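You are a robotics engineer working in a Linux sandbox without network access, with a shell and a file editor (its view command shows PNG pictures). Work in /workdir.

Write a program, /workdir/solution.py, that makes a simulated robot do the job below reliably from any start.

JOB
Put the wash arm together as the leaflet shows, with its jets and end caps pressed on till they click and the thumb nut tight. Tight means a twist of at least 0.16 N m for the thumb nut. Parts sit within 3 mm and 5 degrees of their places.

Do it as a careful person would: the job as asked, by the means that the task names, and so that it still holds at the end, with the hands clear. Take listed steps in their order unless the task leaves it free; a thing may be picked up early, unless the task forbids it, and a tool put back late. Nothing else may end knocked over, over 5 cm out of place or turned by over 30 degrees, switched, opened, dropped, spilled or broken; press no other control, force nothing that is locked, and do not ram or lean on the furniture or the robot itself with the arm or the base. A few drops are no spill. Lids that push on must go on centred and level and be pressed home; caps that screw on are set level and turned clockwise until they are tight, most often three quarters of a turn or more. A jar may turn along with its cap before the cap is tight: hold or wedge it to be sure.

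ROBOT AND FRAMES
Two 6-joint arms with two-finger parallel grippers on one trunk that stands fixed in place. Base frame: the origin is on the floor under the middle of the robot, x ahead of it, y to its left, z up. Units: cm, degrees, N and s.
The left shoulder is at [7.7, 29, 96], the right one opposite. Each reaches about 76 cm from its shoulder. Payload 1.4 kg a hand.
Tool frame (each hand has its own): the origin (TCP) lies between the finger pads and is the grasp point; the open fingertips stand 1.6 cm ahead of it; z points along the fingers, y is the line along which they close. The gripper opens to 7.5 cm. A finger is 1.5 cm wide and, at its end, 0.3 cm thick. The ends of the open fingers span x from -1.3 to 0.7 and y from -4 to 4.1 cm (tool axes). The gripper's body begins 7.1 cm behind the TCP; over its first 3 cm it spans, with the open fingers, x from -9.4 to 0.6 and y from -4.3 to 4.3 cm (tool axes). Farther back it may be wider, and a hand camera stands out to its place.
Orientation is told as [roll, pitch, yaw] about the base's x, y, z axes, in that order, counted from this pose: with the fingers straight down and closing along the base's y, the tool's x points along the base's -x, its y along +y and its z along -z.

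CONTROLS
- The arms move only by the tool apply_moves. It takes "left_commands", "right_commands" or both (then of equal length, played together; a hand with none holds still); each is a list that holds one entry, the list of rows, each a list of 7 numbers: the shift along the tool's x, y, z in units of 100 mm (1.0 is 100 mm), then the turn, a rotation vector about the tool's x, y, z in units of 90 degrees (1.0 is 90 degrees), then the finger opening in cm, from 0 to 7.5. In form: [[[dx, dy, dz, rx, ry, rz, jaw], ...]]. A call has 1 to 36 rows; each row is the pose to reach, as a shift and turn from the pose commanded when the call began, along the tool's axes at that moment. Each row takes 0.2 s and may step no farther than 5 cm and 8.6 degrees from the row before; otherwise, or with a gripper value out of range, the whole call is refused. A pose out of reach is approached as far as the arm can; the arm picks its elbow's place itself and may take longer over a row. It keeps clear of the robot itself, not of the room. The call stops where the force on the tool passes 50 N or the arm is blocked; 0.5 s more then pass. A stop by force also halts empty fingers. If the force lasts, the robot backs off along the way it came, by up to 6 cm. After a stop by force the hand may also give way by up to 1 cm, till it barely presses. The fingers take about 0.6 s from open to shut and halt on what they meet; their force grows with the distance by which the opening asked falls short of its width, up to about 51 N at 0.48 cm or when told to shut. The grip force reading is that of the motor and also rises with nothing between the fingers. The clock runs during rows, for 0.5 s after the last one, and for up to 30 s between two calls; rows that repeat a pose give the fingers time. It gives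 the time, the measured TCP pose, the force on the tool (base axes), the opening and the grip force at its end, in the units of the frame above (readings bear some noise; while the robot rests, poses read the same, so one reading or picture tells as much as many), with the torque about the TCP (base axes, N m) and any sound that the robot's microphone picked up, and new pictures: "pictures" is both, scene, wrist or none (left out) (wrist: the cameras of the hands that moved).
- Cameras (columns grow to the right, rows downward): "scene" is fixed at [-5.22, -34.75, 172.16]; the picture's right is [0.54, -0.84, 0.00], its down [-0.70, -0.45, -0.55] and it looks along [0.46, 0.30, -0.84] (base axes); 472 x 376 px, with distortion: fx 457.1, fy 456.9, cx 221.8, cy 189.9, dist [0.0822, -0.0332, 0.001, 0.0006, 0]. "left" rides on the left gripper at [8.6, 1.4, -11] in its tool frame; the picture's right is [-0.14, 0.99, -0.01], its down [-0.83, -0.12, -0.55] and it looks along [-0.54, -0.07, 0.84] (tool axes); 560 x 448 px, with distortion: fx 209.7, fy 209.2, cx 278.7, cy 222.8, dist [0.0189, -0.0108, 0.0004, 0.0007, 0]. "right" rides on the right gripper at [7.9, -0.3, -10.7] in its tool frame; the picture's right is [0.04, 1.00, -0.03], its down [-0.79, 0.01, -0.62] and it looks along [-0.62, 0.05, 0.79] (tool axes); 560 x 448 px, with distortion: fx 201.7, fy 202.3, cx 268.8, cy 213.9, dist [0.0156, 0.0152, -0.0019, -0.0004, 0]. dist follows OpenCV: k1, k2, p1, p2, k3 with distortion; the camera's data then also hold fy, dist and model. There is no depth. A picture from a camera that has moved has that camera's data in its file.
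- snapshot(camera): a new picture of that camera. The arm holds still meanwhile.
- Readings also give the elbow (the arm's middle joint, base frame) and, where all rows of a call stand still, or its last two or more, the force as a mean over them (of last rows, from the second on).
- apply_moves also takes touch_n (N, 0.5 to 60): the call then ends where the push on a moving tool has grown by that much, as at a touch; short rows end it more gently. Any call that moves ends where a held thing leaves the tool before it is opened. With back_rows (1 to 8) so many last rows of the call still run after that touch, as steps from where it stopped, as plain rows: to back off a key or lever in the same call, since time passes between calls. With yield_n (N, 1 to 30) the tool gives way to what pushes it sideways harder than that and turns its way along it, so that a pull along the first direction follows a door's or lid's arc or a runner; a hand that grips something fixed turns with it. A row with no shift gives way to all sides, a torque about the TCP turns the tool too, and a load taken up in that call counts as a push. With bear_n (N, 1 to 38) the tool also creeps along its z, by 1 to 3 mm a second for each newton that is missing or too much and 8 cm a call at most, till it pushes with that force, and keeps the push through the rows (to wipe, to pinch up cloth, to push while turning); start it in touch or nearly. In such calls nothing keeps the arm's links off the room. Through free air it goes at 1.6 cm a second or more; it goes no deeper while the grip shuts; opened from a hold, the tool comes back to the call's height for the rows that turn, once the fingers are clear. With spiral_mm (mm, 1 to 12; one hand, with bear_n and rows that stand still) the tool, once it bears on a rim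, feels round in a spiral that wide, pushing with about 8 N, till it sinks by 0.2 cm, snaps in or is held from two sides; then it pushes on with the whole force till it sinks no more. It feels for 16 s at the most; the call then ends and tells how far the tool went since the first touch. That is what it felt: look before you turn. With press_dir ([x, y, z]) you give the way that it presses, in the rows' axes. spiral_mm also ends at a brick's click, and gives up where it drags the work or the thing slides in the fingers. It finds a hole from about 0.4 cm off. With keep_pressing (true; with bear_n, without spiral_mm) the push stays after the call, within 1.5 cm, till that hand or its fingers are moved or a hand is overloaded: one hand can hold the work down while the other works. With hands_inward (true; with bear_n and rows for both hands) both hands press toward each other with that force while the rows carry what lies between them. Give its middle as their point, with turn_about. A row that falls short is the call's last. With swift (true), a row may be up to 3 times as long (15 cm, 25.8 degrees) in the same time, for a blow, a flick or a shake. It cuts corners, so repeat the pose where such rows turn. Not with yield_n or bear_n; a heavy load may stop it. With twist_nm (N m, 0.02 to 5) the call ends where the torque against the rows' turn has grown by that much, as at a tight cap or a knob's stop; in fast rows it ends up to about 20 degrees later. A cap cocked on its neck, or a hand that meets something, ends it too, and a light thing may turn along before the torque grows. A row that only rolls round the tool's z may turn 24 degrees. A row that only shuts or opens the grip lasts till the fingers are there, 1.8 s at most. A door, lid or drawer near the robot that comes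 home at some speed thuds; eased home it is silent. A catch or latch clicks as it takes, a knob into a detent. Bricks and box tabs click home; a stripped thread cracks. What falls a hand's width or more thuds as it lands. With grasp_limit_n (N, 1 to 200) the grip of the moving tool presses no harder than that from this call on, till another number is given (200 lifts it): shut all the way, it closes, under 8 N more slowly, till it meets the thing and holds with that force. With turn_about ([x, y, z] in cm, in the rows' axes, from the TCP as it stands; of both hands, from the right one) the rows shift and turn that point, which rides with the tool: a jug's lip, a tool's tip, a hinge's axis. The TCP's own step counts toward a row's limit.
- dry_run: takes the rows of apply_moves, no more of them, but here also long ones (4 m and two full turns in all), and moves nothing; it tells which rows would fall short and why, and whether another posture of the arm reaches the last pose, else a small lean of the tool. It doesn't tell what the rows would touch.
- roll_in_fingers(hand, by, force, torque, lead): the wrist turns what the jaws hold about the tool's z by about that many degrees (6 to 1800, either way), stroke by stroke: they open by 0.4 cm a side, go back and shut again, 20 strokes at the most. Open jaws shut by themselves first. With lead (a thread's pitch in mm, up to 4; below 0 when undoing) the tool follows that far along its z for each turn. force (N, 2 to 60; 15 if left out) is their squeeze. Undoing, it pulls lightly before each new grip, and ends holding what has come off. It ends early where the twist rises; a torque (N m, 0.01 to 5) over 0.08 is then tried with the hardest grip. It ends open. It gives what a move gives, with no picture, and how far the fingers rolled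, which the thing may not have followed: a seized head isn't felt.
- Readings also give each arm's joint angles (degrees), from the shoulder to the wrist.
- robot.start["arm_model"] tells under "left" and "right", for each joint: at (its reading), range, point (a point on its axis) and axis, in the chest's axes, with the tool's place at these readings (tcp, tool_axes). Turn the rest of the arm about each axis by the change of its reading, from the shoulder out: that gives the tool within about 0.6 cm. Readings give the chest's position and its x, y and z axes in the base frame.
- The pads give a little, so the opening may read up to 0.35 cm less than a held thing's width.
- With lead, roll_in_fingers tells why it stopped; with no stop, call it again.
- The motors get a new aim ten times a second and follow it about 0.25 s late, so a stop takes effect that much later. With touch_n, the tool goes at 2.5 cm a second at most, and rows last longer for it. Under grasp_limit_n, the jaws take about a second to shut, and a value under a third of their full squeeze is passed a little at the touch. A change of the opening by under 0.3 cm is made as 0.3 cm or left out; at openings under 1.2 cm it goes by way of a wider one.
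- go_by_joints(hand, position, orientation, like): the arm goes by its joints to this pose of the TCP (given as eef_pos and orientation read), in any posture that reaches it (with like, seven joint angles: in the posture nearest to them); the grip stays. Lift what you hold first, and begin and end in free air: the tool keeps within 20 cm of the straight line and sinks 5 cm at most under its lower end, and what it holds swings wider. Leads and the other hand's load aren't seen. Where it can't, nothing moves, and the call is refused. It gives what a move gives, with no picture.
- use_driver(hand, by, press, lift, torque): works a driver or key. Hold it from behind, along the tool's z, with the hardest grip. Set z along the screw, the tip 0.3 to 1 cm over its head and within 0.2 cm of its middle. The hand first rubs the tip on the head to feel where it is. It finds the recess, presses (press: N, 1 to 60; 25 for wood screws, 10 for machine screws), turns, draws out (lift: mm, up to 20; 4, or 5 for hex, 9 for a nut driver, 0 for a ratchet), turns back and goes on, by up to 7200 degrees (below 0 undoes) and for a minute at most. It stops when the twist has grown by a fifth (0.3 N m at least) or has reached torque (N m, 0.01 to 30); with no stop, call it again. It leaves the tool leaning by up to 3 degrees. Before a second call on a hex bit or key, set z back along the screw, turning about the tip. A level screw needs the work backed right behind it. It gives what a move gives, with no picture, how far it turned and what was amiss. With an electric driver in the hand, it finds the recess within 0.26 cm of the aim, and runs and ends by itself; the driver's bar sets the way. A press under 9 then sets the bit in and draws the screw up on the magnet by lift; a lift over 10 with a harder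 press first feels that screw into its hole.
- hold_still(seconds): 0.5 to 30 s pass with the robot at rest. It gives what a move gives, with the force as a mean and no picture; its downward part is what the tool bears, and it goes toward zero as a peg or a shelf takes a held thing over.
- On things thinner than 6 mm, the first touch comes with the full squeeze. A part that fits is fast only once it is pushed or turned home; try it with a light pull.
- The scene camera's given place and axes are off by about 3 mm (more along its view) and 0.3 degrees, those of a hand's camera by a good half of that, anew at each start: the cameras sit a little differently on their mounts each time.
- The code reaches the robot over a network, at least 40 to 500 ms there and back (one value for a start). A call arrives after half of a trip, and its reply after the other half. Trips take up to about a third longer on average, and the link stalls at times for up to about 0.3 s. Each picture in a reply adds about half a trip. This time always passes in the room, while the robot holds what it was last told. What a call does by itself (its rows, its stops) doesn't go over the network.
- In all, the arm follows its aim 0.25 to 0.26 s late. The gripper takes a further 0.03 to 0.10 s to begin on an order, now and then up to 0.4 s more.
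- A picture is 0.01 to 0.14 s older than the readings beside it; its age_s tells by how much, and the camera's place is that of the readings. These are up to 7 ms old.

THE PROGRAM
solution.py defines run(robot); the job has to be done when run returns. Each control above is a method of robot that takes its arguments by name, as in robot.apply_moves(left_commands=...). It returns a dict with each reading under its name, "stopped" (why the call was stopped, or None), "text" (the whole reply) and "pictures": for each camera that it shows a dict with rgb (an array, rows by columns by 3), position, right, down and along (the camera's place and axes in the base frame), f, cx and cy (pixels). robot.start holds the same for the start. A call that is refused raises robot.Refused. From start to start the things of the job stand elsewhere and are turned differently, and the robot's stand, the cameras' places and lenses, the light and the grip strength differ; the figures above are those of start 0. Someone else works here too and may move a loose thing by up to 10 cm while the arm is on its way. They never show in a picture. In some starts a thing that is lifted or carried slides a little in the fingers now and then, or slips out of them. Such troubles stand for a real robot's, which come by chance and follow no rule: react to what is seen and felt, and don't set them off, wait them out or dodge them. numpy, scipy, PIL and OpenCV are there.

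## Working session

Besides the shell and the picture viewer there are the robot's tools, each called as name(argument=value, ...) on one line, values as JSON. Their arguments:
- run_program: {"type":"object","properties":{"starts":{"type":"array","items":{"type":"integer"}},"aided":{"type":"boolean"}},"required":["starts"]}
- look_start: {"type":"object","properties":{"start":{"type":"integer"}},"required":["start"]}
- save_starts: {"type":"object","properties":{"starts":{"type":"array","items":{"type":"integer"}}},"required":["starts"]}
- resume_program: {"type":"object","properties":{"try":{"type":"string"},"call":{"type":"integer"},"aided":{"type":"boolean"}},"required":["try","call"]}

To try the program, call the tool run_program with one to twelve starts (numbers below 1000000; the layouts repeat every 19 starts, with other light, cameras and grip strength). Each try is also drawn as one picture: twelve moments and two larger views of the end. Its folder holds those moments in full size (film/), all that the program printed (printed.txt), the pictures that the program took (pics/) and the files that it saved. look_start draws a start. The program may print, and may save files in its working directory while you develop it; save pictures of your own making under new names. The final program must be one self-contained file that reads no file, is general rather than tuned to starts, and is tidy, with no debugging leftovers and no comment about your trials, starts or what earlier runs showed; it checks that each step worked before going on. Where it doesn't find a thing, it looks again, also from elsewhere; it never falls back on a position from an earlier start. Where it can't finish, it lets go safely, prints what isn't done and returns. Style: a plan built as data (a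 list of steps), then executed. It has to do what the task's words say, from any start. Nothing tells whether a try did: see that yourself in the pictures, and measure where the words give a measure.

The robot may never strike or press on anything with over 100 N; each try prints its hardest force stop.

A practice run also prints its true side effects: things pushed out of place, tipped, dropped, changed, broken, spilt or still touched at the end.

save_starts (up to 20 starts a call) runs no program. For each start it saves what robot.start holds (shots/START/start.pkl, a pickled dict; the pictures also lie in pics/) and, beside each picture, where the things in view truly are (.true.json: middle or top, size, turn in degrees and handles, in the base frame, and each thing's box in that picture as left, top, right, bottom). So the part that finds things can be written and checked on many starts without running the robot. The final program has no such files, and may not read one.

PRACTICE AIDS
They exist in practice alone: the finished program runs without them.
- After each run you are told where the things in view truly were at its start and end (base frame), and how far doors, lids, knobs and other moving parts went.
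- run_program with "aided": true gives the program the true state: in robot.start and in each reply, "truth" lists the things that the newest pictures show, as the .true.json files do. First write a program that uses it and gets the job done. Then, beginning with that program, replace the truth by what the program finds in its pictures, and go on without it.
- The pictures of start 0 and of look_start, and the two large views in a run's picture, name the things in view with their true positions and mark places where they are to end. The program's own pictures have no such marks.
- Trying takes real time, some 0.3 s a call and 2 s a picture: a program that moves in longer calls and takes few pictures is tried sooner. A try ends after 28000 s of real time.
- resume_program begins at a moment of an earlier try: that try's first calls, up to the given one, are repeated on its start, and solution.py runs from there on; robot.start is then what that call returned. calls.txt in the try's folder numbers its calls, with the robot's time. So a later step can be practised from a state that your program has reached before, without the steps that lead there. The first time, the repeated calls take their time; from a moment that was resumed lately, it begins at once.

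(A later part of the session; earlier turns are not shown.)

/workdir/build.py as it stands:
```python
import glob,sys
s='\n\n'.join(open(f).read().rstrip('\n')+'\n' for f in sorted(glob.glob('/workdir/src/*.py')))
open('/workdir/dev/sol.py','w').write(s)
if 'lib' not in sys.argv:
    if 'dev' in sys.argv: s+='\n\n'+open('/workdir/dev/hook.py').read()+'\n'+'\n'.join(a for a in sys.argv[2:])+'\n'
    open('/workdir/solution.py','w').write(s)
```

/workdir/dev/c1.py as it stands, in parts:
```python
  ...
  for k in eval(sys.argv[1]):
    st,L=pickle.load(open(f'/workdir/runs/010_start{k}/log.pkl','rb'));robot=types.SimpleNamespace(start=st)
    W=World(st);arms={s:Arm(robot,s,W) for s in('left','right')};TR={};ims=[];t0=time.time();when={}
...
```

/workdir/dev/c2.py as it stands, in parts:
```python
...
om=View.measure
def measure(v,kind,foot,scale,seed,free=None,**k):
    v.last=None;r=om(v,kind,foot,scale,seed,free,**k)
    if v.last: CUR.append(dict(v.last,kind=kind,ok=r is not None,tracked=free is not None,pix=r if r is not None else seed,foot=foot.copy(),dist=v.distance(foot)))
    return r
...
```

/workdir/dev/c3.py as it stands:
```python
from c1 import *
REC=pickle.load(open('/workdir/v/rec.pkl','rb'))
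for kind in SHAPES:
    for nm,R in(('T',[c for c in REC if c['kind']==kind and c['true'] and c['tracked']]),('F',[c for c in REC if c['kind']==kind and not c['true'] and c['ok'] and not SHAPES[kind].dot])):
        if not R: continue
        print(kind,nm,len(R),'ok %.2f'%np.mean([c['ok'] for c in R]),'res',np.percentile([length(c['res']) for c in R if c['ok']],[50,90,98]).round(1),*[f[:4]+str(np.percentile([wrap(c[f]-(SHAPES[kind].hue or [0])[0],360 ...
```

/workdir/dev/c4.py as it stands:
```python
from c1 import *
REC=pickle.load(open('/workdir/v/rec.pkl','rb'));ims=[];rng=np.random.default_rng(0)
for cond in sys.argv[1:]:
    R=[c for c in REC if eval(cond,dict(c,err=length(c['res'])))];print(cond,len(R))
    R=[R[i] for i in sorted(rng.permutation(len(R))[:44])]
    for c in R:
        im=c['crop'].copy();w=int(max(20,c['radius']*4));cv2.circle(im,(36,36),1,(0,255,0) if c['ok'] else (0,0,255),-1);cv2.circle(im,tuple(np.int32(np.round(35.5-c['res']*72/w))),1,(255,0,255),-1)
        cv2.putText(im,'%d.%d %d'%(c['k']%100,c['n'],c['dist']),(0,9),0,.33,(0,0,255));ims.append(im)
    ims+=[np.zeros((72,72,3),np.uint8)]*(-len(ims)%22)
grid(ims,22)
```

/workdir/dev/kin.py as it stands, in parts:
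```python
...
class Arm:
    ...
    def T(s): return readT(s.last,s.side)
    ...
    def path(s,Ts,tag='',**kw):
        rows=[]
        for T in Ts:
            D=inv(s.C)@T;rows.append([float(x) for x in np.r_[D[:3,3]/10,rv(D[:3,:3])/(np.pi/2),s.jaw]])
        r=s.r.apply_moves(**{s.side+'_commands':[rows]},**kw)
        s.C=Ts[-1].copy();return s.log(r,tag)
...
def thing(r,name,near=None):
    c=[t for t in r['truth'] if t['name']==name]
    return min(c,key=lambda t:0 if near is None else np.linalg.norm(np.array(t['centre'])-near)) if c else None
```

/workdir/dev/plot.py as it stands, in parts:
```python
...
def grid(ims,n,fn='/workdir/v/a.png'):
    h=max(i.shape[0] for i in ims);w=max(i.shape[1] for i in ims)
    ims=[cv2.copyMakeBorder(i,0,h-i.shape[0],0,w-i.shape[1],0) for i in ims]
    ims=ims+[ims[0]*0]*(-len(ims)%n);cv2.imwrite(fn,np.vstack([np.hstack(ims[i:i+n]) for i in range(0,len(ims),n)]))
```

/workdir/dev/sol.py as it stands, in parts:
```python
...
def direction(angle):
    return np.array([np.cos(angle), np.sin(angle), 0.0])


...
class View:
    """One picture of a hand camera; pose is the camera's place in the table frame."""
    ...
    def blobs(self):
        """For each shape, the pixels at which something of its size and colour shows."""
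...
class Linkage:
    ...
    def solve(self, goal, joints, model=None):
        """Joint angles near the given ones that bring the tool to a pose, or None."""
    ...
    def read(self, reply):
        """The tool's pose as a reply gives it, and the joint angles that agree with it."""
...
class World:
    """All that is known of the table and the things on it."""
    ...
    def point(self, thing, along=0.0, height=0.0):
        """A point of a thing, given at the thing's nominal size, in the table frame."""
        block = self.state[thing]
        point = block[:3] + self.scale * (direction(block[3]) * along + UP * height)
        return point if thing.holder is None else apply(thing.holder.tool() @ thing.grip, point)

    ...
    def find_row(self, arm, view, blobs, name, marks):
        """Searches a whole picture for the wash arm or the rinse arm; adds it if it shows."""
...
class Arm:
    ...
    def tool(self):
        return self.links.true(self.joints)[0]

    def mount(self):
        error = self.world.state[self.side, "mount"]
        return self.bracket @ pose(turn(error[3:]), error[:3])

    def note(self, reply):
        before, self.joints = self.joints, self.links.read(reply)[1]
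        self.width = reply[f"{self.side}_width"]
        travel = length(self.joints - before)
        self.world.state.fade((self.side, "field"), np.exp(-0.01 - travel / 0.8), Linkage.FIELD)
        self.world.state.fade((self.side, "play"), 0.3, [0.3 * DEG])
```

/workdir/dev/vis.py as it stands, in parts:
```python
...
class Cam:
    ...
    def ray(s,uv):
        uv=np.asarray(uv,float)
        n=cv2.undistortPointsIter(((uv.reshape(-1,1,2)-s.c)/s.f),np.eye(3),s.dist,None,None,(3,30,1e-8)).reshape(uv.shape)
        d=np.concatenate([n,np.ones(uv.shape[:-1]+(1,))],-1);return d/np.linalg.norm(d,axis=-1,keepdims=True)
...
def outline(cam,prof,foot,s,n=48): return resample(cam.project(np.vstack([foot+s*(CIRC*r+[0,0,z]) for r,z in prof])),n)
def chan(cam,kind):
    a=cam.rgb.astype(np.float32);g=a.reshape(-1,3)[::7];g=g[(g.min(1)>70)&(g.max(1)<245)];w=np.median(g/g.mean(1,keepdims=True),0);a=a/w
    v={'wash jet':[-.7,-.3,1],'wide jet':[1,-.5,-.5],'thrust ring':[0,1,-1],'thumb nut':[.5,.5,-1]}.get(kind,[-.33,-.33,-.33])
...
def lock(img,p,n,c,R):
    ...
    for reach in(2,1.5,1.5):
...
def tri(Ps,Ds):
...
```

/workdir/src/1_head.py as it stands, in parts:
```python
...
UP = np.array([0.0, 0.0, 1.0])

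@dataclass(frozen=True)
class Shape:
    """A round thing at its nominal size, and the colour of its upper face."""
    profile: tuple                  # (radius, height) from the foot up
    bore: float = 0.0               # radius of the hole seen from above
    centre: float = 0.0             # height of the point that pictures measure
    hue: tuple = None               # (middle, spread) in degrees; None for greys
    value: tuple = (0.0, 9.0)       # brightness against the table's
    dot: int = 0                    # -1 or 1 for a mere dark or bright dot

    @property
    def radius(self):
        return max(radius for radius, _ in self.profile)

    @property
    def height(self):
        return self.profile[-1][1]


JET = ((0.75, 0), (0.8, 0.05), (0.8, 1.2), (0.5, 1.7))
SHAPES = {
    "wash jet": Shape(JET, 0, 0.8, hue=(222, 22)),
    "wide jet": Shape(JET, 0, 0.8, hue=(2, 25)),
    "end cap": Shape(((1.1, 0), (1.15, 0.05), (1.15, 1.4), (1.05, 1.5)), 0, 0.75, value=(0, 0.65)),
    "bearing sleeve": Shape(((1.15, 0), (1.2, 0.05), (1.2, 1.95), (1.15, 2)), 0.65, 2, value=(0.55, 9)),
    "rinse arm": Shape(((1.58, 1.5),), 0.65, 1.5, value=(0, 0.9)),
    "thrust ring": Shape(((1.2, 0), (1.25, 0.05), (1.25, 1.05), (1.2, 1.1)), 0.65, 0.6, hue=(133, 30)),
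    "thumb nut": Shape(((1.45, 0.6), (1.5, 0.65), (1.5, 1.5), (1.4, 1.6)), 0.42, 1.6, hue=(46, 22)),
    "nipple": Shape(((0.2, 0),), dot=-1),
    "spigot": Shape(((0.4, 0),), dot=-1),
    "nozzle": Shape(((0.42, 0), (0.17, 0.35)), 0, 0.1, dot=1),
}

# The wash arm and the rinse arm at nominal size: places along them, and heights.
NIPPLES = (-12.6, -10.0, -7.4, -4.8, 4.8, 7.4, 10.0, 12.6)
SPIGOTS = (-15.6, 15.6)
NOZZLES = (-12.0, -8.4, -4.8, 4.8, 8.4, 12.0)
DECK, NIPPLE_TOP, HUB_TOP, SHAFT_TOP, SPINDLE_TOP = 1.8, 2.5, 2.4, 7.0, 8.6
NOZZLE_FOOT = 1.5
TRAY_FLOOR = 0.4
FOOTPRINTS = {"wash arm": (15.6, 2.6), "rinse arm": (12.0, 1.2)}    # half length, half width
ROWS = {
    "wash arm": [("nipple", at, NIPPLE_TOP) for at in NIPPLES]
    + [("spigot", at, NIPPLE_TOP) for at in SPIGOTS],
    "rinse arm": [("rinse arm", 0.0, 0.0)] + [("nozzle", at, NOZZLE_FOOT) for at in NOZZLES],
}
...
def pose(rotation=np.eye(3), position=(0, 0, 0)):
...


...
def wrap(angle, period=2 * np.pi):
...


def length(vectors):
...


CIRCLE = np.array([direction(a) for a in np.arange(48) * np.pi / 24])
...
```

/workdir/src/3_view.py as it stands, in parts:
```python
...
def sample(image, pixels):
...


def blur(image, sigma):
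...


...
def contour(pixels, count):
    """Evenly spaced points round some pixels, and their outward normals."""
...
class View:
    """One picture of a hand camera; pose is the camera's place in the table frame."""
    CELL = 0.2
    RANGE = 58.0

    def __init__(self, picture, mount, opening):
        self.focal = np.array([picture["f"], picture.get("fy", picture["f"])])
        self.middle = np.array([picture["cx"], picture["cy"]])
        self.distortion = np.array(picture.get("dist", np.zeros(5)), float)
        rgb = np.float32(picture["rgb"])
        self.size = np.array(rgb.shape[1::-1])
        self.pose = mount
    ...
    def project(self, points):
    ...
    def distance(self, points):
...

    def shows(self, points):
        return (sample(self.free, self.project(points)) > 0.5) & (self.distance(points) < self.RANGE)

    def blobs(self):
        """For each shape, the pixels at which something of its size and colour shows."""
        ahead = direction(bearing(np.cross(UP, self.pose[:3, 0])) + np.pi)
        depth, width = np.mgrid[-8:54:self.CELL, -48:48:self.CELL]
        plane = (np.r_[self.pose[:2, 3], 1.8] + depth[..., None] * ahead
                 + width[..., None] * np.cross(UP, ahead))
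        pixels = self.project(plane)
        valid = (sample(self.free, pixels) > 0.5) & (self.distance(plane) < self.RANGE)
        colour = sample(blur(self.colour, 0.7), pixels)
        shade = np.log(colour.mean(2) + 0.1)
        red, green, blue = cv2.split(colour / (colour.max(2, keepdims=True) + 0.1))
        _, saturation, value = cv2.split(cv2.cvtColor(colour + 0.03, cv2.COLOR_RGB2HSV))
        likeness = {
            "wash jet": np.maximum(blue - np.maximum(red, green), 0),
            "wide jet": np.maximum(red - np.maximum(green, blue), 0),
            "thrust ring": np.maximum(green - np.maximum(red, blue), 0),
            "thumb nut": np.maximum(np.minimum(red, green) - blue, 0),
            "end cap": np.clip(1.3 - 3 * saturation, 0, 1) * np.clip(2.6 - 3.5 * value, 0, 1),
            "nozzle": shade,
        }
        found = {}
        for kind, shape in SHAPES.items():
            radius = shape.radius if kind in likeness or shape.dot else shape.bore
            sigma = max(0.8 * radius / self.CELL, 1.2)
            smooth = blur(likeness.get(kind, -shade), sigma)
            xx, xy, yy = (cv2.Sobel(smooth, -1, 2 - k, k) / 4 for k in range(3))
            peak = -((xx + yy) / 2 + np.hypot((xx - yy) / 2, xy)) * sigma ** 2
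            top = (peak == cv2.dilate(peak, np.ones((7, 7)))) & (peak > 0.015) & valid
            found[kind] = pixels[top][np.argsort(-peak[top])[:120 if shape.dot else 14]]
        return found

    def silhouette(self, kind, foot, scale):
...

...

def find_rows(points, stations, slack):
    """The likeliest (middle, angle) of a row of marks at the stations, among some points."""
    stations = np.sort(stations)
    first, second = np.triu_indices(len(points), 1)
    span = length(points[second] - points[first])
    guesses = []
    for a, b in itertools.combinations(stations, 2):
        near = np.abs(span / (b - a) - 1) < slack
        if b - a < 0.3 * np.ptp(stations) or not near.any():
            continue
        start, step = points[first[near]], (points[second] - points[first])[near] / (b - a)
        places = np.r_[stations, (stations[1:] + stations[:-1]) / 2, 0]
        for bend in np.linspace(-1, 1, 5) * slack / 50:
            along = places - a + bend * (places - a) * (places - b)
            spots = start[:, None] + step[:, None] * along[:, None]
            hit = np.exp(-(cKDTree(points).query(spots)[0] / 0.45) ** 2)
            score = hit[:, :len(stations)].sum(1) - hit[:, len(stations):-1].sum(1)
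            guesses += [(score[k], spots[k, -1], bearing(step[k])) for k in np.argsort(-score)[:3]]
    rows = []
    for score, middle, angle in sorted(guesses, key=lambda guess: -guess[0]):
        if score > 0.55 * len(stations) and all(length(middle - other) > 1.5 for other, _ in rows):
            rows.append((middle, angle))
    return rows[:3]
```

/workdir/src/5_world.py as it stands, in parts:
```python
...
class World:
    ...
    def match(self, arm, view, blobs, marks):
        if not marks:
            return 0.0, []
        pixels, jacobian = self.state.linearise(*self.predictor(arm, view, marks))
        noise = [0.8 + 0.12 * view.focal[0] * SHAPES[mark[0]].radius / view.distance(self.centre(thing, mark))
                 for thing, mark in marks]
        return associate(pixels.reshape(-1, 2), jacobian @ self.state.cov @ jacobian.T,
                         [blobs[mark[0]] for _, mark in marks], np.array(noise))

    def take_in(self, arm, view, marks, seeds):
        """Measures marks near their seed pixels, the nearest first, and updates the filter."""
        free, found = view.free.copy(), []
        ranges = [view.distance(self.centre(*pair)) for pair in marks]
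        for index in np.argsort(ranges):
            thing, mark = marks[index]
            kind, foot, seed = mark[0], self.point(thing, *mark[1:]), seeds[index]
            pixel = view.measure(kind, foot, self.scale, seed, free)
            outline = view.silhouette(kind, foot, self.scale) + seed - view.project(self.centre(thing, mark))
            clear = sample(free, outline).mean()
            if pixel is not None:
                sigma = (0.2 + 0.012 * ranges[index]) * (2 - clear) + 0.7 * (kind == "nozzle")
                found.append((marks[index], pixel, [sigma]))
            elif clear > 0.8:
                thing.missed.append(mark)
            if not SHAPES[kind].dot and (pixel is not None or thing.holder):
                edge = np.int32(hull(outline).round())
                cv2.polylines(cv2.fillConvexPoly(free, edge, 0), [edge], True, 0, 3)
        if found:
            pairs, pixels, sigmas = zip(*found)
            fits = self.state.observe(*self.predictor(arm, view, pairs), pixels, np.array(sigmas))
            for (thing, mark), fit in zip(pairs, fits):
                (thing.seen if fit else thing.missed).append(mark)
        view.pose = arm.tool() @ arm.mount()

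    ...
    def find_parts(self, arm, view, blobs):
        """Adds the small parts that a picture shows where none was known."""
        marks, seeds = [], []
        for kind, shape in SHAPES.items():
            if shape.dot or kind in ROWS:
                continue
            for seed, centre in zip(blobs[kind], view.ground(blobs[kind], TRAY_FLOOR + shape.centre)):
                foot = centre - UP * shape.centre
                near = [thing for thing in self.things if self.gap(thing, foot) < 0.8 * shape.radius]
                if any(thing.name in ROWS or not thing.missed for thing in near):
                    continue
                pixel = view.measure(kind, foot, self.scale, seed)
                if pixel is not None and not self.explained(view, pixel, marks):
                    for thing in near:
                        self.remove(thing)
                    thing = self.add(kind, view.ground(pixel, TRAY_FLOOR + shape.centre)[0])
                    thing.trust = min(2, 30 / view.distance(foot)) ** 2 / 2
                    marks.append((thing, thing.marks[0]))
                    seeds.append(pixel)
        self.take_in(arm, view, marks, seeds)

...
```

View /workdir/v/a.png

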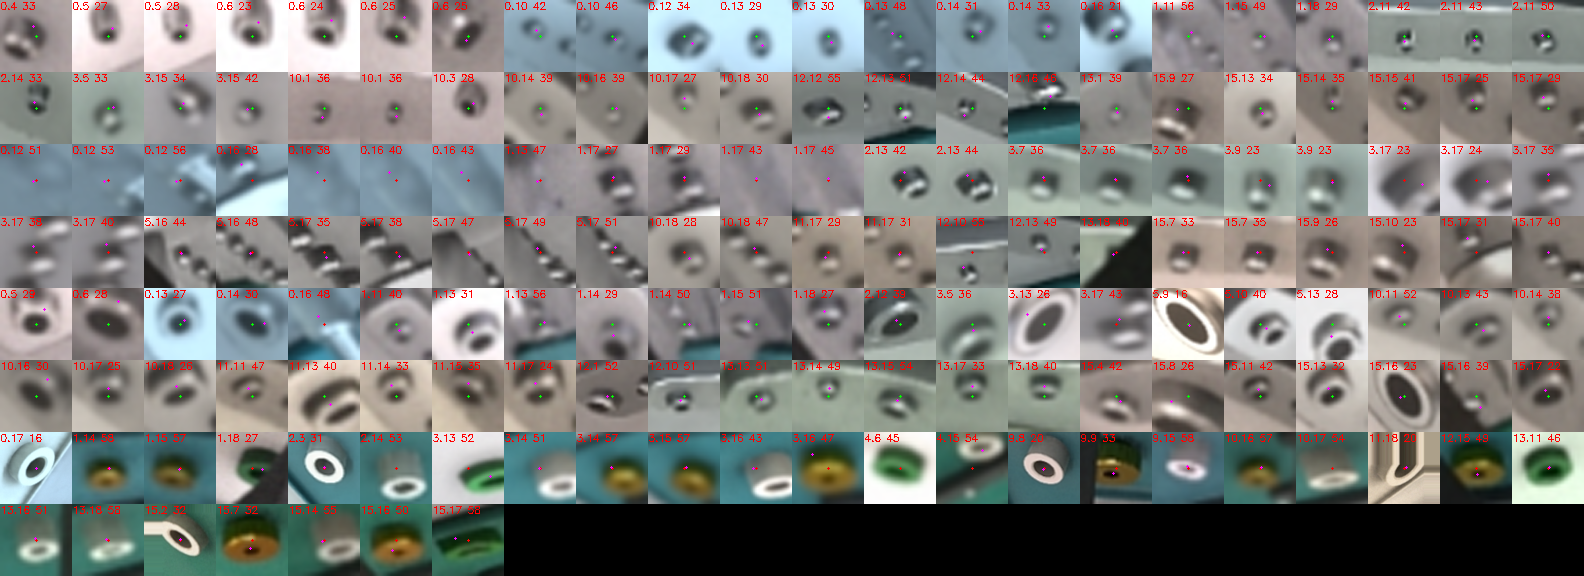

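```bash
cd /workdir && python3 - <<'E'
p='src/1_head.py';s=open(p).read()
a=s.index('@dataclass(frozen=True)');b=s.index('# The wash arm and the rinse')
s=s[:a]+'''@dataclass(frozen=True)
class Shape:
    """A round thing at its nominal size, and the colour of its upper face."""
    profile: tuple                  # (radius, height) from the foot up
    bore: float = 0.0               # radius of the hole seen from above
    flat: bool = False              # measured by its upper face, not by its outline
    hue: tuple = None               # middle and spread, in degrees
    grey: tuple = None              # least and greatest brightness against the table's

    @property
    def radius(self):
        return max(radius for radius, _ in self.profile)

    @property
    def height(self):
        return self.profile[-1][1]

    @property
    def centre(self):
        """The height of the point that pictures measure."""
        return self.height if self.flat else self.height / 2

    @property
    def steel(self):
        return not (self.hue or self.grey)


def drum(radius, height, bevel=0.05):
    return (radius - bevel, 0), (radius, bevel), (radius, height - bevel), (radius - bevel, height)


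JET = ((0.75, 0), (0.8, 0.05), (0.8, 1.2), (0.5, 1.7))
SHAPES = {
    "wash jet": Shape(JET, hue=(222, 22)),
    "wide jet": Shape(JET, hue=(2, 24)),
    "end cap": Shape(drum(1.15, 1.5, 0.15), grey=(0, 0.65)),
    "bearing sleeve": Shape(drum(1.2, 2.0), 0.65, flat=True, grey=(0.6, 9)),
    "rinse arm": Shape(drum(1.6, 1.5), 0.65, flat=True, grey=(0, 1)),
    "thrust ring": Shape(drum(1.25, 1.1), 0.65, hue=(128, 28)),
    "thumb nut": Shape(drum(1.5, 1.6), 0.42, flat=True, hue=(45, 18)),
    "nipple": Shape(drum(0.35, 0.7), 0.2),
    "spigot": Shape(drum(0.65, 0.7), 0.4),
    "nozzle": Shape(((0.42, 0), (0.17, 0.35))),
}

'''+s[b:]
s=s.replace('("nipple", at, NIPPLE_TOP)','("nipple", at, DECK)').replace('("spigot", at, NIPPLE_TOP)','("spigot", at, DECK)')
open(p,'w').write(s)
p='src/3_view.py';s=open(p).read()
s=s.replace('''            "nozzle": shade,
''','''            "nipple": relief,
            "spigot": relief,
            "nozzle": shade,
''').replace('''        likeness = {''','''        relief = sample(np.hypot(*np.gradient(blur(self.shade, 0.8))), pixels)
        relief *= np.float32(np.sqrt(self.focal[0] / self.distance(plane)) * 1.5)
        likeness = {''').replace('kind in likeness or shape.dot','kind in likeness').replace('max(0.8 * radius / self.CELL, 1.2)','max(0.8 * radius, 0.35) / self.CELL').replace('120 if shape.dot','80 if shape.steel')
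a=s.index('    def measure');b=s.index('def find_rows')
s=s[:a]+'''    def measure(self, kind, foot, scale, seed, free=None, search=2.0, least=0.6):
        """Fits a shape's edges near the seed pixel; gives its pixel, or None if it isn't there."""
        shape = SHAPES[kind]
        free = self.free if free is None else free
        shift = seed - self.project(foot + UP * shape.centre * scale)

        def ring(radius):
            return self.project(foot + scale * (UP * shape.height + CIRCLE * radius))

        outer = ring(shape.radius - 0.03) if shape.flat else self.silhouette(kind, foot, scale)
        curves = [contour(outer, 40)] + [contour(ring(shape.bore), 24) for _ in range(shape.bore > 0)]
        points, normals = (np.vstack(part) for part in zip(*curves))
        hollow = np.arange(len(points)) >= 40
        radius = length(curves[0][0] - curves[0][0].mean(0)).mean()
        shown = sample(free, points + shift) > 0.5
        if shown.mean() < (0.8 if shape.steel else 0.35):
            return None
        move, growth, quality = self.fit_edges(points[shown] + shift, normals[shown], hollow[shown],
                                               search + 0.2 * radius)
        self.last = dict(growth=growth[0], bore=growth[1], quality=quality, radius=radius, shown=shown.mean())
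        if quality < least or np.abs(growth).max() > 0.8 + 0.1 * radius:
            return None
        if shape.steel:
            return seed + move

        def tint(radius):
            pixels = ring(radius) + shift + move
            pixels = pixels[sample(free, pixels) >= sample(free, pixels).max()]
            median = np.median(sample(self.colour, pixels), axis=0) + np.float32(0.03)
            return cv2.cvtColor(median[None, None], cv2.COLOR_RGB2HSV)[0, 0]

        hue, saturation, value = tint((max(shape.bore, 0.5) + shape.profile[-1][0]) / 2)
        holed = tint(0.2)[2] < 0.75 * value
        self.last.update(hue=hue, sat=saturation, value=value, hole=tint(0.2)[2] / value)
        if shape.hue:
            right = abs(wrap(hue - shape.hue[0], 360)) < shape.hue[1] and saturation > 0.2
        else:
            right = saturation < 0.3 and shape.grey[0] < value < shape.grey[1] and holed == (shape.bore > 0)
        return seed + move if right else None

    def fit_edges(self, points, normals, hollow, search):
        """Shifts curves onto the picture's edges; the hollow points have to be darker inside.

        Gives the shift, how much outline and hole had to swell, and how well the edges agree.
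        """
        def step(middles, half):
            change = sample(self.colour, middles + half * normals) - sample(self.colour, middles - half * normals)
            return length(change) * (~hollow | (change.sum(-1) > 0))

        ticks = np.linspace(-search, search, 2 * int(np.clip(1.5 * search, 4, 14)) + 1)
        shifts = np.stack(np.meshgrid(ticks, ticks), -1).reshape(-1, 2)
        score = np.sqrt(step(points + shifts[:, None], 1.0)).mean(1)
        fit = np.r_[shifts[np.argmax(score * (1 - 0.1 * (length(shifts) / search) ** 2))], 0, 0]
        slopes = np.c_[normals, ~hollow, hollow]
        for reach in (2.5, 1.8, 1.8):
            ticks = np.arange(-reach - 0.5, reach + 0.6, 0.25)[:, None]
            swell = (slopes[:, 2:] @ fit[2:] + ticks)[..., None]
            edges = step(points + fit[:2] + normals * swell, 0.75)
            peak = np.argmax(edges * np.exp(-0.5 * (ticks / reach) ** 2), axis=0)
            contrast = edges[peak, np.arange(len(peak))]
            crest = np.maximum(edges - 0.6 * contrast, 1e-9) * (np.abs(ticks - ticks[peak, 0]) < 1.6)
            offset = (crest * ticks).sum(0) / crest.sum(0)
            weight = np.minimum(contrast / 0.07, 1) / (1 + (offset / 0.6) ** 2)
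            stiffness = np.array([0, 0, 3.0, 3.0])
            fit += np.linalg.solve(slopes.T * weight @ slopes + np.diag(stiffness + 0.1),
                                   slopes.T * weight @ offset - stiffness * fit)
        return fit[:2], fit[2:], weight.mean()


'''+s[b:]
open(p,'w').write(s)
p='src/5_world.py';s=open(p).read()
s=s.replace('].dot','].steel').replace('shape.dot','shape.steel').replace('view.measure(kind, foot, self.scale, seed)\n','view.measure(kind, foot, self.scale, seed, least=0.72)\n')
s=s.replace('if any(thing.name in ROWS or not thing.missed for thing in near):','if view.distance(foot) > 45 or any(t.name in ROWS or not t.missed for t in near):')
open(p,'w').write(s)
E
sed -i "s/'contrast'/'bore'/" dev/c3.py
python3 build.py lib && python3 dev/c2.py "[1000,1001,1002,1003,1004,1005,1009,1010,1011,1012,1013,1015]" && python3 dev/c3.py | grep -v 'jet F\|ring F\|nut F' && python3 dev/c4.py "kind=='nipple' and tracked and ok and err>1" "kind=='nipple' and tracked and not ok" "kind=='spigot' and tracked and err>1" "kind in('thumb nut','bearing sleeve','thrust ring','end cap') and true and tracked and (not ok or err>1)"
```

```text
1000 {'w': 13} missing ['rinse arm'] false [] err 0.12 max 0.20 mapscale 0.984 s 1.019/1.060 table -0.26 lev ?111111???1???Traceback (most recent call last):
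  File "/workdir/dev/c2.py", line 27, in <module>
    for c in R: c['true']=c['tracked'] if SHAPES[c['kind']].dot else any(u['name']==c['kind'] and np.hypot(*(c['foot'][:2]-u['centre'][:2]))<2.5 for u in TR.values())
                                          ^^^^^^^^^^^^^^^^^^^^^
AttributeError: 'Shape' object has no attribute 'dot'
```

View /workdir/v/a.png

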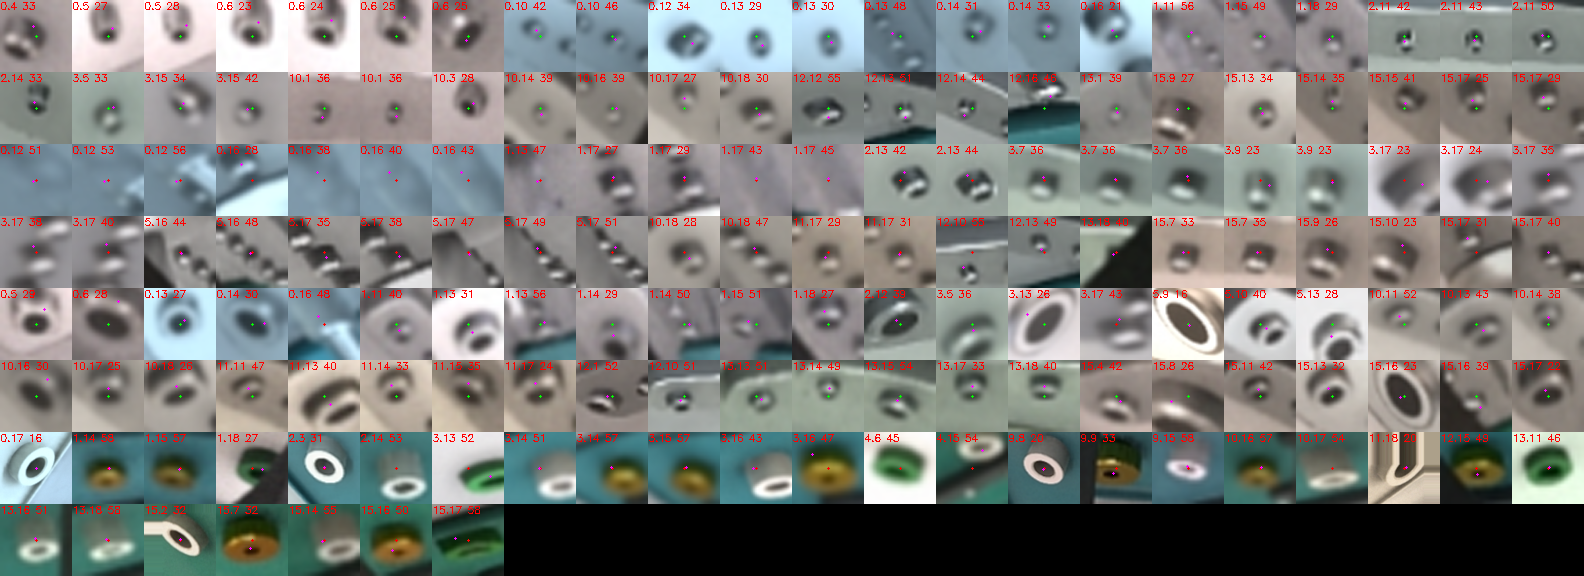

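```bash
cd /workdir && sed -i 's/\]\.dot/].steel/g' dev/c2.py dev/c3.py && python3 dev/c2.py "[1000,1001,1002,1003,1004,1005,1009,1010,1011,1012,1013,1015]" && python3 dev/c3.py | grep -v 'jet F\|ring F\|nut F' && python3 dev/c4.py "kind=='nipple' and tracked and ok and err>1" "kind=='nipple' and tracked and not ok" "kind=='spigot' and tracked and err>1" "kind in('thumb nut','bearing sleeve','thrust ring','end cap') and true and tracked and (not ok or err>1)"
```

```text
1000 {'w': 13} missing ['rinse arm'] false [] err 0.12 max 0.20 mapscale 0.984 s 1.019/1.060 table -0.26 lev ?111111???1???
1001 {'r': 2, 'w': 5} missing [] false [] err 0.06 max 0.14 mapscale 1.002 s 0.991/0.989 table 0.05 lev 1111?1??1111?1?
1002 {'r': 16} missing ['wash arm'] false [] err 0.04 max 0.09 mapscale 0.997 s 0.999/0.989 table -0.25 lev ??????????????
1003 {'w': 14, 'r': 16} missing [] false [] err 0.12 max 0.38 mapscale 1.003 s 1.032/1.049 table -0.09 lev ???1111111?????
1004 {} missing ['wash arm', 'bearing sleeve', 'rinse arm'] false [] err 0.04 max 0.09 mapscale 0.995 s 0.997/1.049 table -0.05 lev ??????1?????
1005 {'r': 2, 'w': 13} missing [] false [] err 0.07 max 0.17 mapscale 0.992 s 0.953/0.954 table -0.15 lev ????111111?1?1?
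1009 {'r': 3} missing ['wash arm', 'end cap'] false [] err 0.05 max 0.11 mapscale 1.004 s 1.017/1.026 table -0.39 lev ?????111?1111?
1010 {'w': 1, 'r': 1} missing [] false [] err 0.07 max 0.15 mapscale 0.997 s 0.930/0.929 table 0.21 lev ?11?1111111111?
1011 {'r': 1} missing ['wash arm'] false [] err 0.06 max 0.15 mapscale 1.002 s 1.036/1.046 table -0.10 lev ????111111111?
1012 {'r': 1} missing ['wash arm'] false [] err 0.04 max 0.08 mapscale 0.997 s 1.074/1.074 table -0.01 lev ??????11??1???
1013 {'w': 1} missing ['rinse arm'] false [] err 0.05 max 0.09 mapscale 0.999 s 0.952/0.949 table 0.13 lev ????1111111111
1015 {'r': 2, 'w': 14} missing [] false [] err 0.06 max 0.17 mapscale 1.002 s 1.059/1.054 table -0.24 lev ????1?1111?1???
wash jet T 382 ok 0.99 res [0.1 0.5 1.3] grow[-0.43 -0.05  0.56] qual[0.76 0.94 0.98] bore[0. 0. 0.] hue[-6.  0.  6.] sat[0.24 0.47 0.63] valu[0.57 0.83 1.12] hole[0.8  0.92 1.03]
wide jet T 125 ok 1.00 res [0.1 0.3 0.9] grow[-0.47 -0.1   0.48] qual[0.75 0.94 0.98] bore[0. 0. 0.] hue[-12.   3.   9.] sat[0.26 0.53 0.73] valu[0.6  0.86 1.08] hole[0.38 0.65 0.84]
end cap T 136 ok 0.97 res [0.1 0.2 0.6] grow[-0.45  0.02  1.05] qual[0.55 0.92 0.98] bore[0. 0. 0.] hue[-176.  -61.  173.] sat[0.   0.03 0.24] valu[0.22 0.32 0.48] hole[0.84 0.99 1.03]
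end cap F 3 ok 1.00 res [0.  0.2 0.3] grow[0.05 0.07 0.4 ] qual[0.77 0.96 0.96] bore[0. 0. 0.] hue[-166. -166.  -23.] sat[0.02 0.04 0.04] valu[0.39 0.39 0.53] hole[0.97 0.97 1.  ]
bearing sleeve T 69 ok 0.94 res [0.1 0.4 0.6] grow[-0.37  0.36  0.99] qual[0.61 0.88 0.96] bore[-0.54 -0.04  0.34] hue[-173.   39.  173.] sat[0.01 0.04 0.1 ] valu[0.87 1.15 1.46] hole[0.23 0.31 0.74]
rinse arm T 46 ok 1.00 res [0.4 0.7 0.8] grow[-0.25  0.17  0.73] qual[0.69 0.78 0.86] bore[-0.25 -0.02  0.49] hue[-169. -148. -121.] sat[0.02 0.06 0.11] valu[0.37 0.44 0.59] hole[0.18 0.29 0.55]
rinse arm F 12 ok 1.00 res [ 70.2 140.  140. ] grow[-0.8   0.35  1.23] qual[0.62 0.72 0.82] bore[-0.64 -0.01  0.38] hue[-165. -153. -135.] sat[0.04 0.07 0.11] valu[0.39 0.47 0.59] hole[0.19 0.27 0.3 ]
thrust ring T 76 ok 1.00 res [0.1 0.4 0.9] grow[-0.55 -0.19  0.3 ] qual[0.62 0.82 0.91] bore[-0.29  0.01  0.44] hue[-13.  -1.   9.] sat[0.3  0.42 0.51] valu[0.45 0.63 0.89] hole[0.22 0.33 0.65]
thumb nut T 87 ok 0.99 res [0.1 0.2 0.6] grow[-0.35  0.    0.79] qual[0.65 0.78 0.91] bore[-0.3  -0.13  0.34] hue[-8. -1.  7.] sat[0.41 0.69 0.85] valu[0.43 0.61 0.97] hole[0.1  0.2  0.94]
nipple T 348 ok 0.48 res [0.4 1.8 3.1] grow[-1.11 -0.12  0.53] qual[0.41 0.6  0.77] bore[-0.77  0.2   0.72]
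spigot T 76 ok 0.39 res [1.1 3.2 4. ] grow[-1.22 -0.05  0.51] qual[0.41 0.58 0.77] bore[-0.71  0.02  0.61]
nozzle T 220 ok 0.97 res [0.9 2.1 3.6] grow[-1.05 -0.58  0.11] qual[0.6  0.81 0.93] bore[0. 0. 0.]
kind=='nipple' and tracked and ok and err>1 34
kind=='nipple' and tracked and not ok 182
kind=='spigot' and tracked and err>1 54
kind in('thumb nut','bearing sleeve','thrust ring','end cap') and true and tracked and (not ok or err>1) 14
```

```bash
cd /workdir && cat > dev/b4.py <<'E'
import sys;sys.path.insert(0,'/workdir/dev')
from vis import *
from plot import *
ims=[]
for k in(14,7,11):
    st,V=pickle.load(open(f'runs/005_start{k}/anch.pkl','rb'))
    W=[thing(l['r'],'wash arm') for l in V if thing(l['r'],'wash arm')][0];s=W['size'][0]/35;o=np.r_[W['centre'][:2],W['foot_top_z'][0]];a=np.radians(W['yaw']);u=np.array([np.cos(a),np.sin(a),0]);XS=[]
    for x in(-15.6,-12.6,-10,-7.4,-4.8,4.8,7.4,10,12.6,15.6):
        X=o+s*(u*x+[0,0,2.5]);r=.4 if abs(x)>15 else .2
        for it in range(2):
            Ps=[];Ds=[];CC=[]
            for l in V:
                c=l['cam'];d=c.T[:3,3]-X;uv=c.project(X)
                if np.linalg.norm(d)>32 or d[2]/np.linalg.norm(d)<.6 or not(abs(uv-[280,100])<[265,90]).all(): continue
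                p,n=outline(c,[(r,0)],X,s,24);q,g,sc,w=lock(chan(c,'x'),p,n,uv,4 if r>.3 else 2);Ps.append(c.T[:3,3]);Ds.append(c.T[:3,:3]@c.ray(q));CC.append((np.linalg.norm(d),c))
            if len(Ps)>2: X,e=tri(Ps,Ds)
        XS.append(X)
        if x in(-15.6,-12.6,4.8,15.6):
          for d,c in sorted(CC,key=lambda z:z[0])[:2]:
            uv=c.project(X);im=cv2.resize(cv2.getRectSubPix(c.rgb,(44,44),tuple(map(float,uv)))[...,::-1],None,fx=5,fy=5,interpolation=cv2.INTER_CUBIC)
            for rr,z in((r,0),(.65 if r>.3 else .35,0),(.65 if r>.3 else .35,-.7)):
                for p in (c.project(X+s*(CIRC[::3]*rr+[0,0,z]))-uv)*5+109.5: cv2.circle(im,tuple(np.int32(p.round())),1,(0,0,255) if z else(0,255,0),-1)
            ims.append(im[::-1,::-1])
    XS=np.array(XS);m=XS[1:-1].mean(0);print(((XS-m)@u/s).round(2),((XS[:,2]-o[2])/s).round(2))
grid(ims,8)
E
python3 dev/b4.py
```

```text
[-15.61 -12.61 -10.    -7.4   -4.81   4.8    7.4   10.01  12.61  15.62] [2.65 2.67 2.66 2.65 2.64 2.61 2.58 2.58 2.57 2.53]
[-15.61 -12.6  -10.01  -7.41  -4.8    4.8    7.4   10.    12.63  15.63] [2.55 2.56 2.56 2.56 2.62 2.57 2.57 2.56 2.59 2.56]
[-15.57 -12.56  -9.97  -7.38  -4.79   4.79   7.37   9.97  12.57  15.56] [2.56 2.64 2.64 2.64 2.65 2.63 2.62 2.62 2.62 2.6 ]
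```

View /workdir/v/a.png

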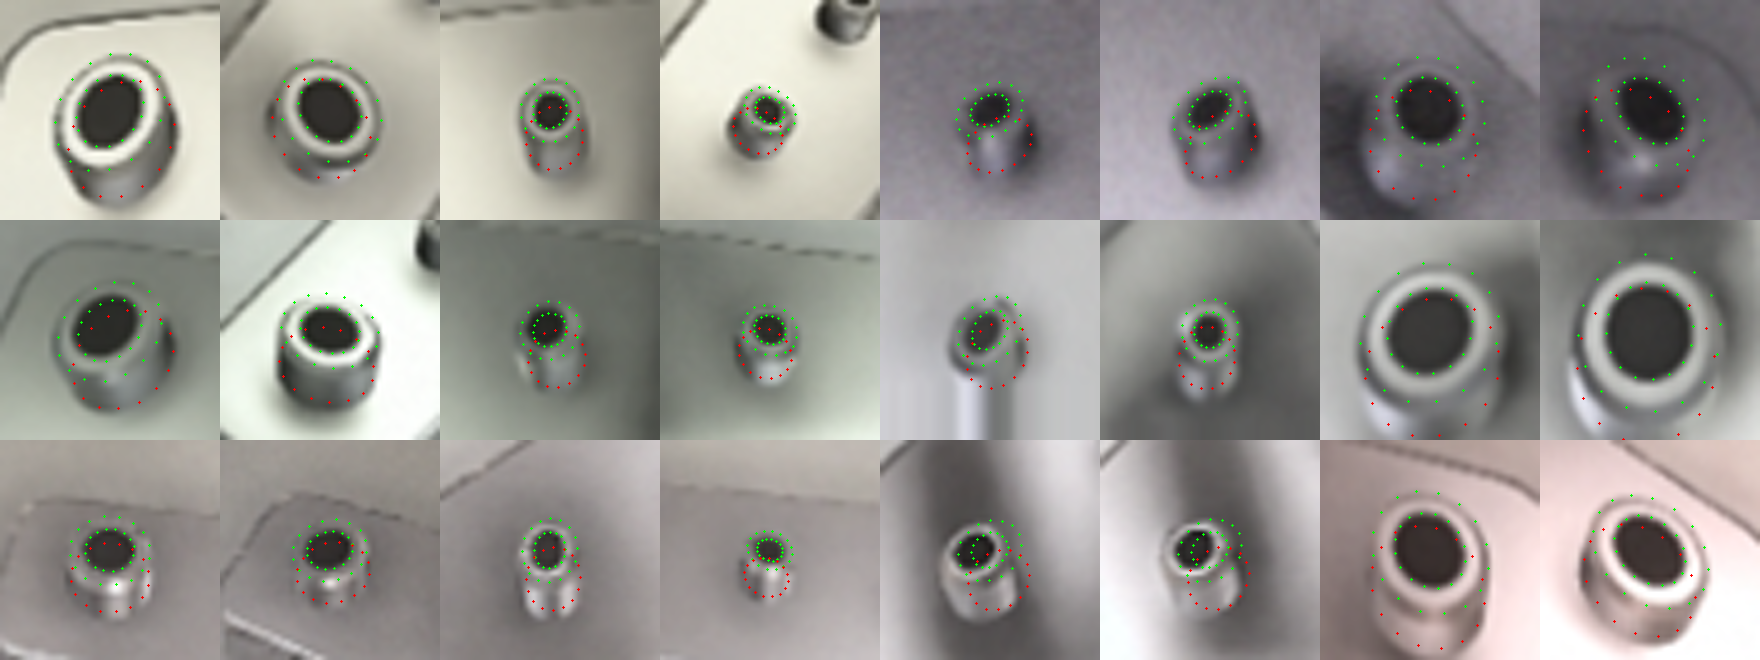

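```bash
cd /workdir && python3 - <<'E'
p='src/1_head.py';s=open(p).read()
s=s.replace('Shape(drum(0.35, 0.7), 0.2)','Shape(drum(0.35, 0.8), 0.2, flat=True)').replace('Shape(drum(0.65, 0.7), 0.4)','Shape(drum(0.65, 0.8), 0.4, flat=True)').replace('1.8, 2.5, 2.4,','1.8, 2.6, 2.4,')
open(p,'w').write(s)
p='src/3_view.py';s=open(p).read()
s=s.replace('''            "nipple": relief,
            "spigot": relief,
''','')
a=s.index('        relief = sample');b=s.index('        likeness = {');s=s[:a]+s[b:]
s=s.replace('max(0.8 * radius, 0.35)','max(0.8 * radius, 0.28)')
s=s.replace('''        radius = length(curves[0][0] - curves[0][0].mean(0)).mean()
''','''        radius = length(curves[0][0] - curves[0][0].mean(0)).mean()
        if shape.steel and shape.bore:
            points, normals, hollow, search = points[hollow], normals[hollow], hollow[hollow], search + radius
''')
s=s.replace('''            change = sample(self.colour, middles + half * normals) - sample(self.colour, middles - half * normals)
            return length(change) * (~hollow | (change.sum(-1) > 0))
''','''            inner, outer = (sample(self.colour, middles + side * normals) for side in (-half, half))
            darker = np.log((outer.sum(-1) + 0.3) / (inner.sum(-1) + 0.3))
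            return np.where(hollow, np.maximum(darker, 0), length(outer - inner))
''')
s=s.replace('''        return (sample(self.free, self.project(points)) > 0.5) & (self.distance(points) < self.RANGE)
''','''        near = (self.distance(points) < self.RANGE) & (self.steepness(points) > 0.3)
        return near & (sample(self.free, self.project(points)) > 0.5)
''').replace('''    def shows(self''','''    def steepness(self, points):
        return (self.pose[2, 3] - points[..., 2]) / self.distance(points)

    def sharpness(self, points):
        """Pixels to the cm at some points."""
        return self.focal[0] / self.distance(points)

    def shows(self''').replace('valid = (sample(self.free, pixels) > 0.5) & (self.distance(plane) < self.RANGE)','valid = self.shows(plane)').replace('RANGE = 58.0','RANGE = 52.0')
open(p,'w').write(s)
p='src/5_world.py';s=open(p).read()
s=s.replace('''        noise = [0.8 + 0.12 * view.focal[0] * SHAPES[mark[0]].radius / view.distance(self.centre(thing, mark))
                 for thing, mark in marks]
''','''        noise = [0.6 + 0.15 * view.sharpness(self.centre(*pair)) for pair in marks]
''')
s=s.replace('''            if pixel is not None:
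                sigma = (0.2 + 0.012 * ranges[index]) * (2 - clear) + 0.7 * (kind == "nozzle")
                found.append((marks[index], pixel, [sigma]))
            elif clear > 0.8:
''','''            faint = SHAPES[kind].steel and SHAPES[kind].bore * view.sharpness(foot) * view.steepness(foot) < 1.3
            if pixel is not None:
                sigma = (0.2 + 0.01 * ranges[index]) * (3 - 2 * clear) + 0.2 * faint * view.sharpness(foot)
                found.append((marks[index], pixel, [sigma]))
            elif clear > 0.8:
''')
open(p,'w').write(s)
E
cat >> dev/c3.py <<'E'
for kind in('nipple','spigot'):
    for lo,hi in((0,2),(2,2.7),(2.7,3.5),(3.5,5),(5,99)):
        R=[c for c in REC if c['kind']==kind and c['tracked'] and lo<=c['radius']<hi]
        if len(R)>3: print(kind,lo,len(R),'ok %.2f'%np.mean([c['ok'] for c in R]),np.percentile([length(c['res']) for c in R if c['ok']],[50,90,98]).round(1))
E
python3 build.py lib; python3 dev/c2.py "[1000,1001,1002,1003,1004,1005,1009,1010,1011,1012,1013,1015]" && python3 dev/c3.py | grep  'nipple\|spig' && python3 dev/c4.py "kind=='nipple' and tracked and err>1 and radius>2.7"  "kind=='spigot' and tracked and err>1 and radius>2.7" "kind in('thumb nut','bearing sleeve','thrust ring','end cap') and true and tracked and (not ok or err>1)"
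```

```text
1000 {'w': 13} missing ['rinse arm'] false [] err 0.14 max 0.24 mapscale 0.988 s 1.042/1.060 table -0.21 lev ?111111?111???
1001 {'r': 3, 'w': 4} missing [] false [] err 0.06 max 0.15 mapscale 1.000 s 0.987/0.989 table 0.32 lev 1111?11111??111
1002 {'w': 5} missing ['rinse arm'] false [] err 0.04 max 0.08 mapscale 1.001 s 0.989/0.989 table -0.10 lev 111?111111?1??
1003 {'w': 13} missing ['rinse arm'] false [] err 0.06 max 0.15 mapscale 1.005 s 1.038/1.049 table 0.14 lev 11?11111111?1?
1004 {'w': 1} missing ['rinse arm'] false [] err 0.04 max 0.09 mapscale 1.004 s 1.047/1.049 table 0.31 lev ????1111111111
1005 {'w': 13} missing ['rinse arm'] false [] err 0.08 max 0.30 mapscale 0.991 s 0.934/0.954 table 0.05 lev ??????111?1?1?
1009 {'r': 3, 'w': 4} missing ['end cap'] false [] err 0.04 max 0.11 mapscale 1.005 s 1.026/1.026 table 0.06 lev 1111?1111?11111
1010 {'w': 1, 'r': 1} missing [] false [] err 0.06 max 0.13 mapscale 0.996 s 0.927/0.929 table 0.17 lev ?11?1111111111?
1011 {'r': 1, 'w': 4} missing [] false [] err 0.04 max 0.09 mapscale 1.000 s 1.044/1.046 table 0.29 lev ?????1111111111
1012 {'w': 1, 'r': 1} missing [] false [] err 0.04 max 0.08 mapscale 0.999 s 1.073/1.074 table 0.23 lev ?1?111111?1111?
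1013 {'w': 1} missing ['rinse arm'] false [] err 0.04 max 0.07 mapscale 0.998 s 0.949/0.949 table -0.06 lev ??111111111111
1015 {'w': 4} missing ['rinse arm'] false [] err 0.06 max 0.14 mapscale 1.000 s 1.053/1.054 table 0.13 lev 11??1?11111???
nipple T 688 ok 0.96 res [0.5 2.2 3.8] grow[0. 0. 0.] qual[0.5  0.96 0.99] bore[-0.37  0.11  0.95]
spigot T 152 ok 1.00 res [0.3 2.  3.7] grow[0. 0. 0.] qual[0.79 0.97 0.99] bore[-0.62 -0.09  0.42]
nipple 0 283 ok 0.95 [1.  2.4 3.8]
nipple 2 154 ok 0.94 [0.5 3.  4.7]
nipple 2.7 122 ok 0.98 [0.2 1.  2.1]
nipple 3.5 114 ok 1.00 [0.2 0.5 1.1]
nipple 5 15 ok 0.93 [0.1 0.6 0.8]
spigot 2 13 ok 1.00 [1.6 3.3 3.6]
spigot 2.7 25 ok 1.00 [0.9 3.  4.2]
spigot 3.5 45 ok 1.00 [0.2 2.  3.8]
spigot 5 66 ok 1.00 [0.2 0.6 1.6]
kind=='nipple' and tracked and err>1 and radius>2.7 20
kind=='spigot' and tracked and err>1 and radius>2.7 25
kind in('thumb nut','bearing sleeve','thrust ring','end cap') and true and tracked and (not ok or err>1) 14
```

```bash
cd /workdir && cat > dev/c5.py <<'E'
from c1 import *
import sol
ims=[];name=sys.argv[2]
om=World.match
def match(W,arm,view,blobs,pairs):
    r=om(W,arm,view,blobs,pairs)
    OUT.append('sc %.0f n%d ok%d'%(r[0],len(pairs),sum(view.measure(m[0],W.point(t,*m[1:]),W.scale,s) is not None for (t,m),s in zip(pairs,r[1]))));return r
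World.match=match
for k in eval(sys.argv[1]):
    st,L=pickle.load(open(f'/workdir/runs/010_start{k}/log.pkl','rb'));robot=types.SimpleNamespace(start=st);n=0
    T=[t for l in L for t in l['r'].get('truth',[]) if t['name']==name][0];a=np.radians(T['yaw']-90*(name=='rinse arm'));c=np.r_[T['centre'][:2],2.3];out=[]
    for l in L:
        if not l['r']['pictures']: continue
        n+=1;W=World(st);A=Arm(robot,l['side'],W);A.note(l['r']);pic=l['r']['pictures'][l['side']]
        v=View(pic,A.mount(),A.width);v.pose=A.tool()@A.mount();X=np.array([c+direction(a)*m[1] for m in ROWS[name]]);vis=v.shows(X).sum()
        b=v.blobs();OUT=[];t=W.find_row(A,v,b,name,ROWS[name])
        if t and length(W.point(t)[:2]-c[:2])>6: out.append('FALSE%d %s'%(n,OUT))
        elif t: out.append('+%d'%n)
        elif vis>=.85*len(X):
            out.append('-%d(v%d d%.0f e%.2f %s)'%(n,vis,v.distance(c),v.steepness(c),OUT[:1]))
            im=pic['rgb'][...,::-1].copy()
            for kind in {m[0] for m in ROWS[name]}:
                for p in b[kind]: cv2.circle(im,tuple(np.int32(p.round())),4,(0,0,255),1)
            if v.distance(c)<40: cv2.putText(im,f'{k}.{n}',(0,20),0,.6,(0,255,255));ims.append(im[:260])
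    print(k,*out)
grid(ims[:9],3)
E
python3 dev/c5.py "[1000,1002,1003,1004,1005,1013,1015]" "rinse arm"; cp v/a.png v/b.png; python3 dev/c5.py "[1000,1002,1003,1004,1005,1013,1015]" "wash arm"
```

```text
1000 -1(v7 d35 e0.77 ['sc 22 n7 ok7']) -8(v7 d24 e0.56 ['sc 12 n7 ok6'])
1002 -9(v6 d23 e0.61 ['sc 14 n7 ok5'])
1003 -16(v7 d50 e0.40 [])
1004 -1(v7 d35 e0.78 ['sc 22 n7 ok7']) -9(v6 d21 e0.66 ['sc 14 n6 ok4'])
1005 -1(v6 d37 e0.74 ['sc 22 n6 ok6']) -2(v7 d27 e0.86 ['sc 21 n7 ok6']) -7(v6 d17 e0.79 ['sc 17 n7 ok7'])
1013 -1(v6 d41 e0.66 ['sc 18 n6 ok6']) -2(v6 d28 e0.83 ['sc 16 n6 ok6']) -8(v7 d18 e0.76 ['sc 16 n7 ok7']) -9(v6 d24 e0.55 ['sc 16 n6 ok5'])
1015 -2(v7 d37 e0.63 ['sc 22 n7 ok7'])
1000 -4(v10 d28 e0.81 ['sc 28 n10 ok10']) -6(v10 d23 e0.86 ['sc 25 n10 ok9']) -13(v10 d37 e0.63 []) -14(v10 d38 e0.61 []) -16(v9 d33 e0.42 [])
1002 -4(v10 d36 e0.65 ['sc 29 n10 ok7']) -14(v10 d33 e0.71 ['sc 34 n10 ok10']) -16(v9 d23 e0.86 ['sc 22 n9 ok9'])
1003 -5(v10 d31 e0.75 ['sc 30 n10 ok10']) -6(v10 d23 e0.88 ['sc 23 n10 ok10']) -13(v10 d37 e0.63 ['sc 31 n10 ok10']) +14
1004 +1 -4(v9 d26 e0.90 ['sc 26 n10 ok9']) -6(v9 d23 e0.87 ['sc 25 n10 ok9']) -14(v9 d41 e0.58 ['sc 29 n9 ok9']) -15(v9 d39 e0.60 ['sc 26 n8 ok8'])
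1005 -4(v10 d25 e0.94 ['sc 26 n10 ok10']) -6(v10 d22 e0.87 ['sc 30 n10 ok10']) -13(v10 d38 e0.61 ['sc 31 n9 ok9']) -14(v9 d36 e0.65 ['sc 30 n9 ok9'])
1013 +1 -3(v10 d27 e0.86 ['sc 23 n9 ok9']) -6(v9 d23 e0.86 ['sc 26 n9 ok9']) -16(v9 d42 e0.57 ['sc 31 n9 ok9'])
1015 +4 -5(v9 d35 e0.66 ['sc 33 n10 ok10']) -6(v10 d23 e0.84 ['sc 28 n10 ok10']) +14 +15
```

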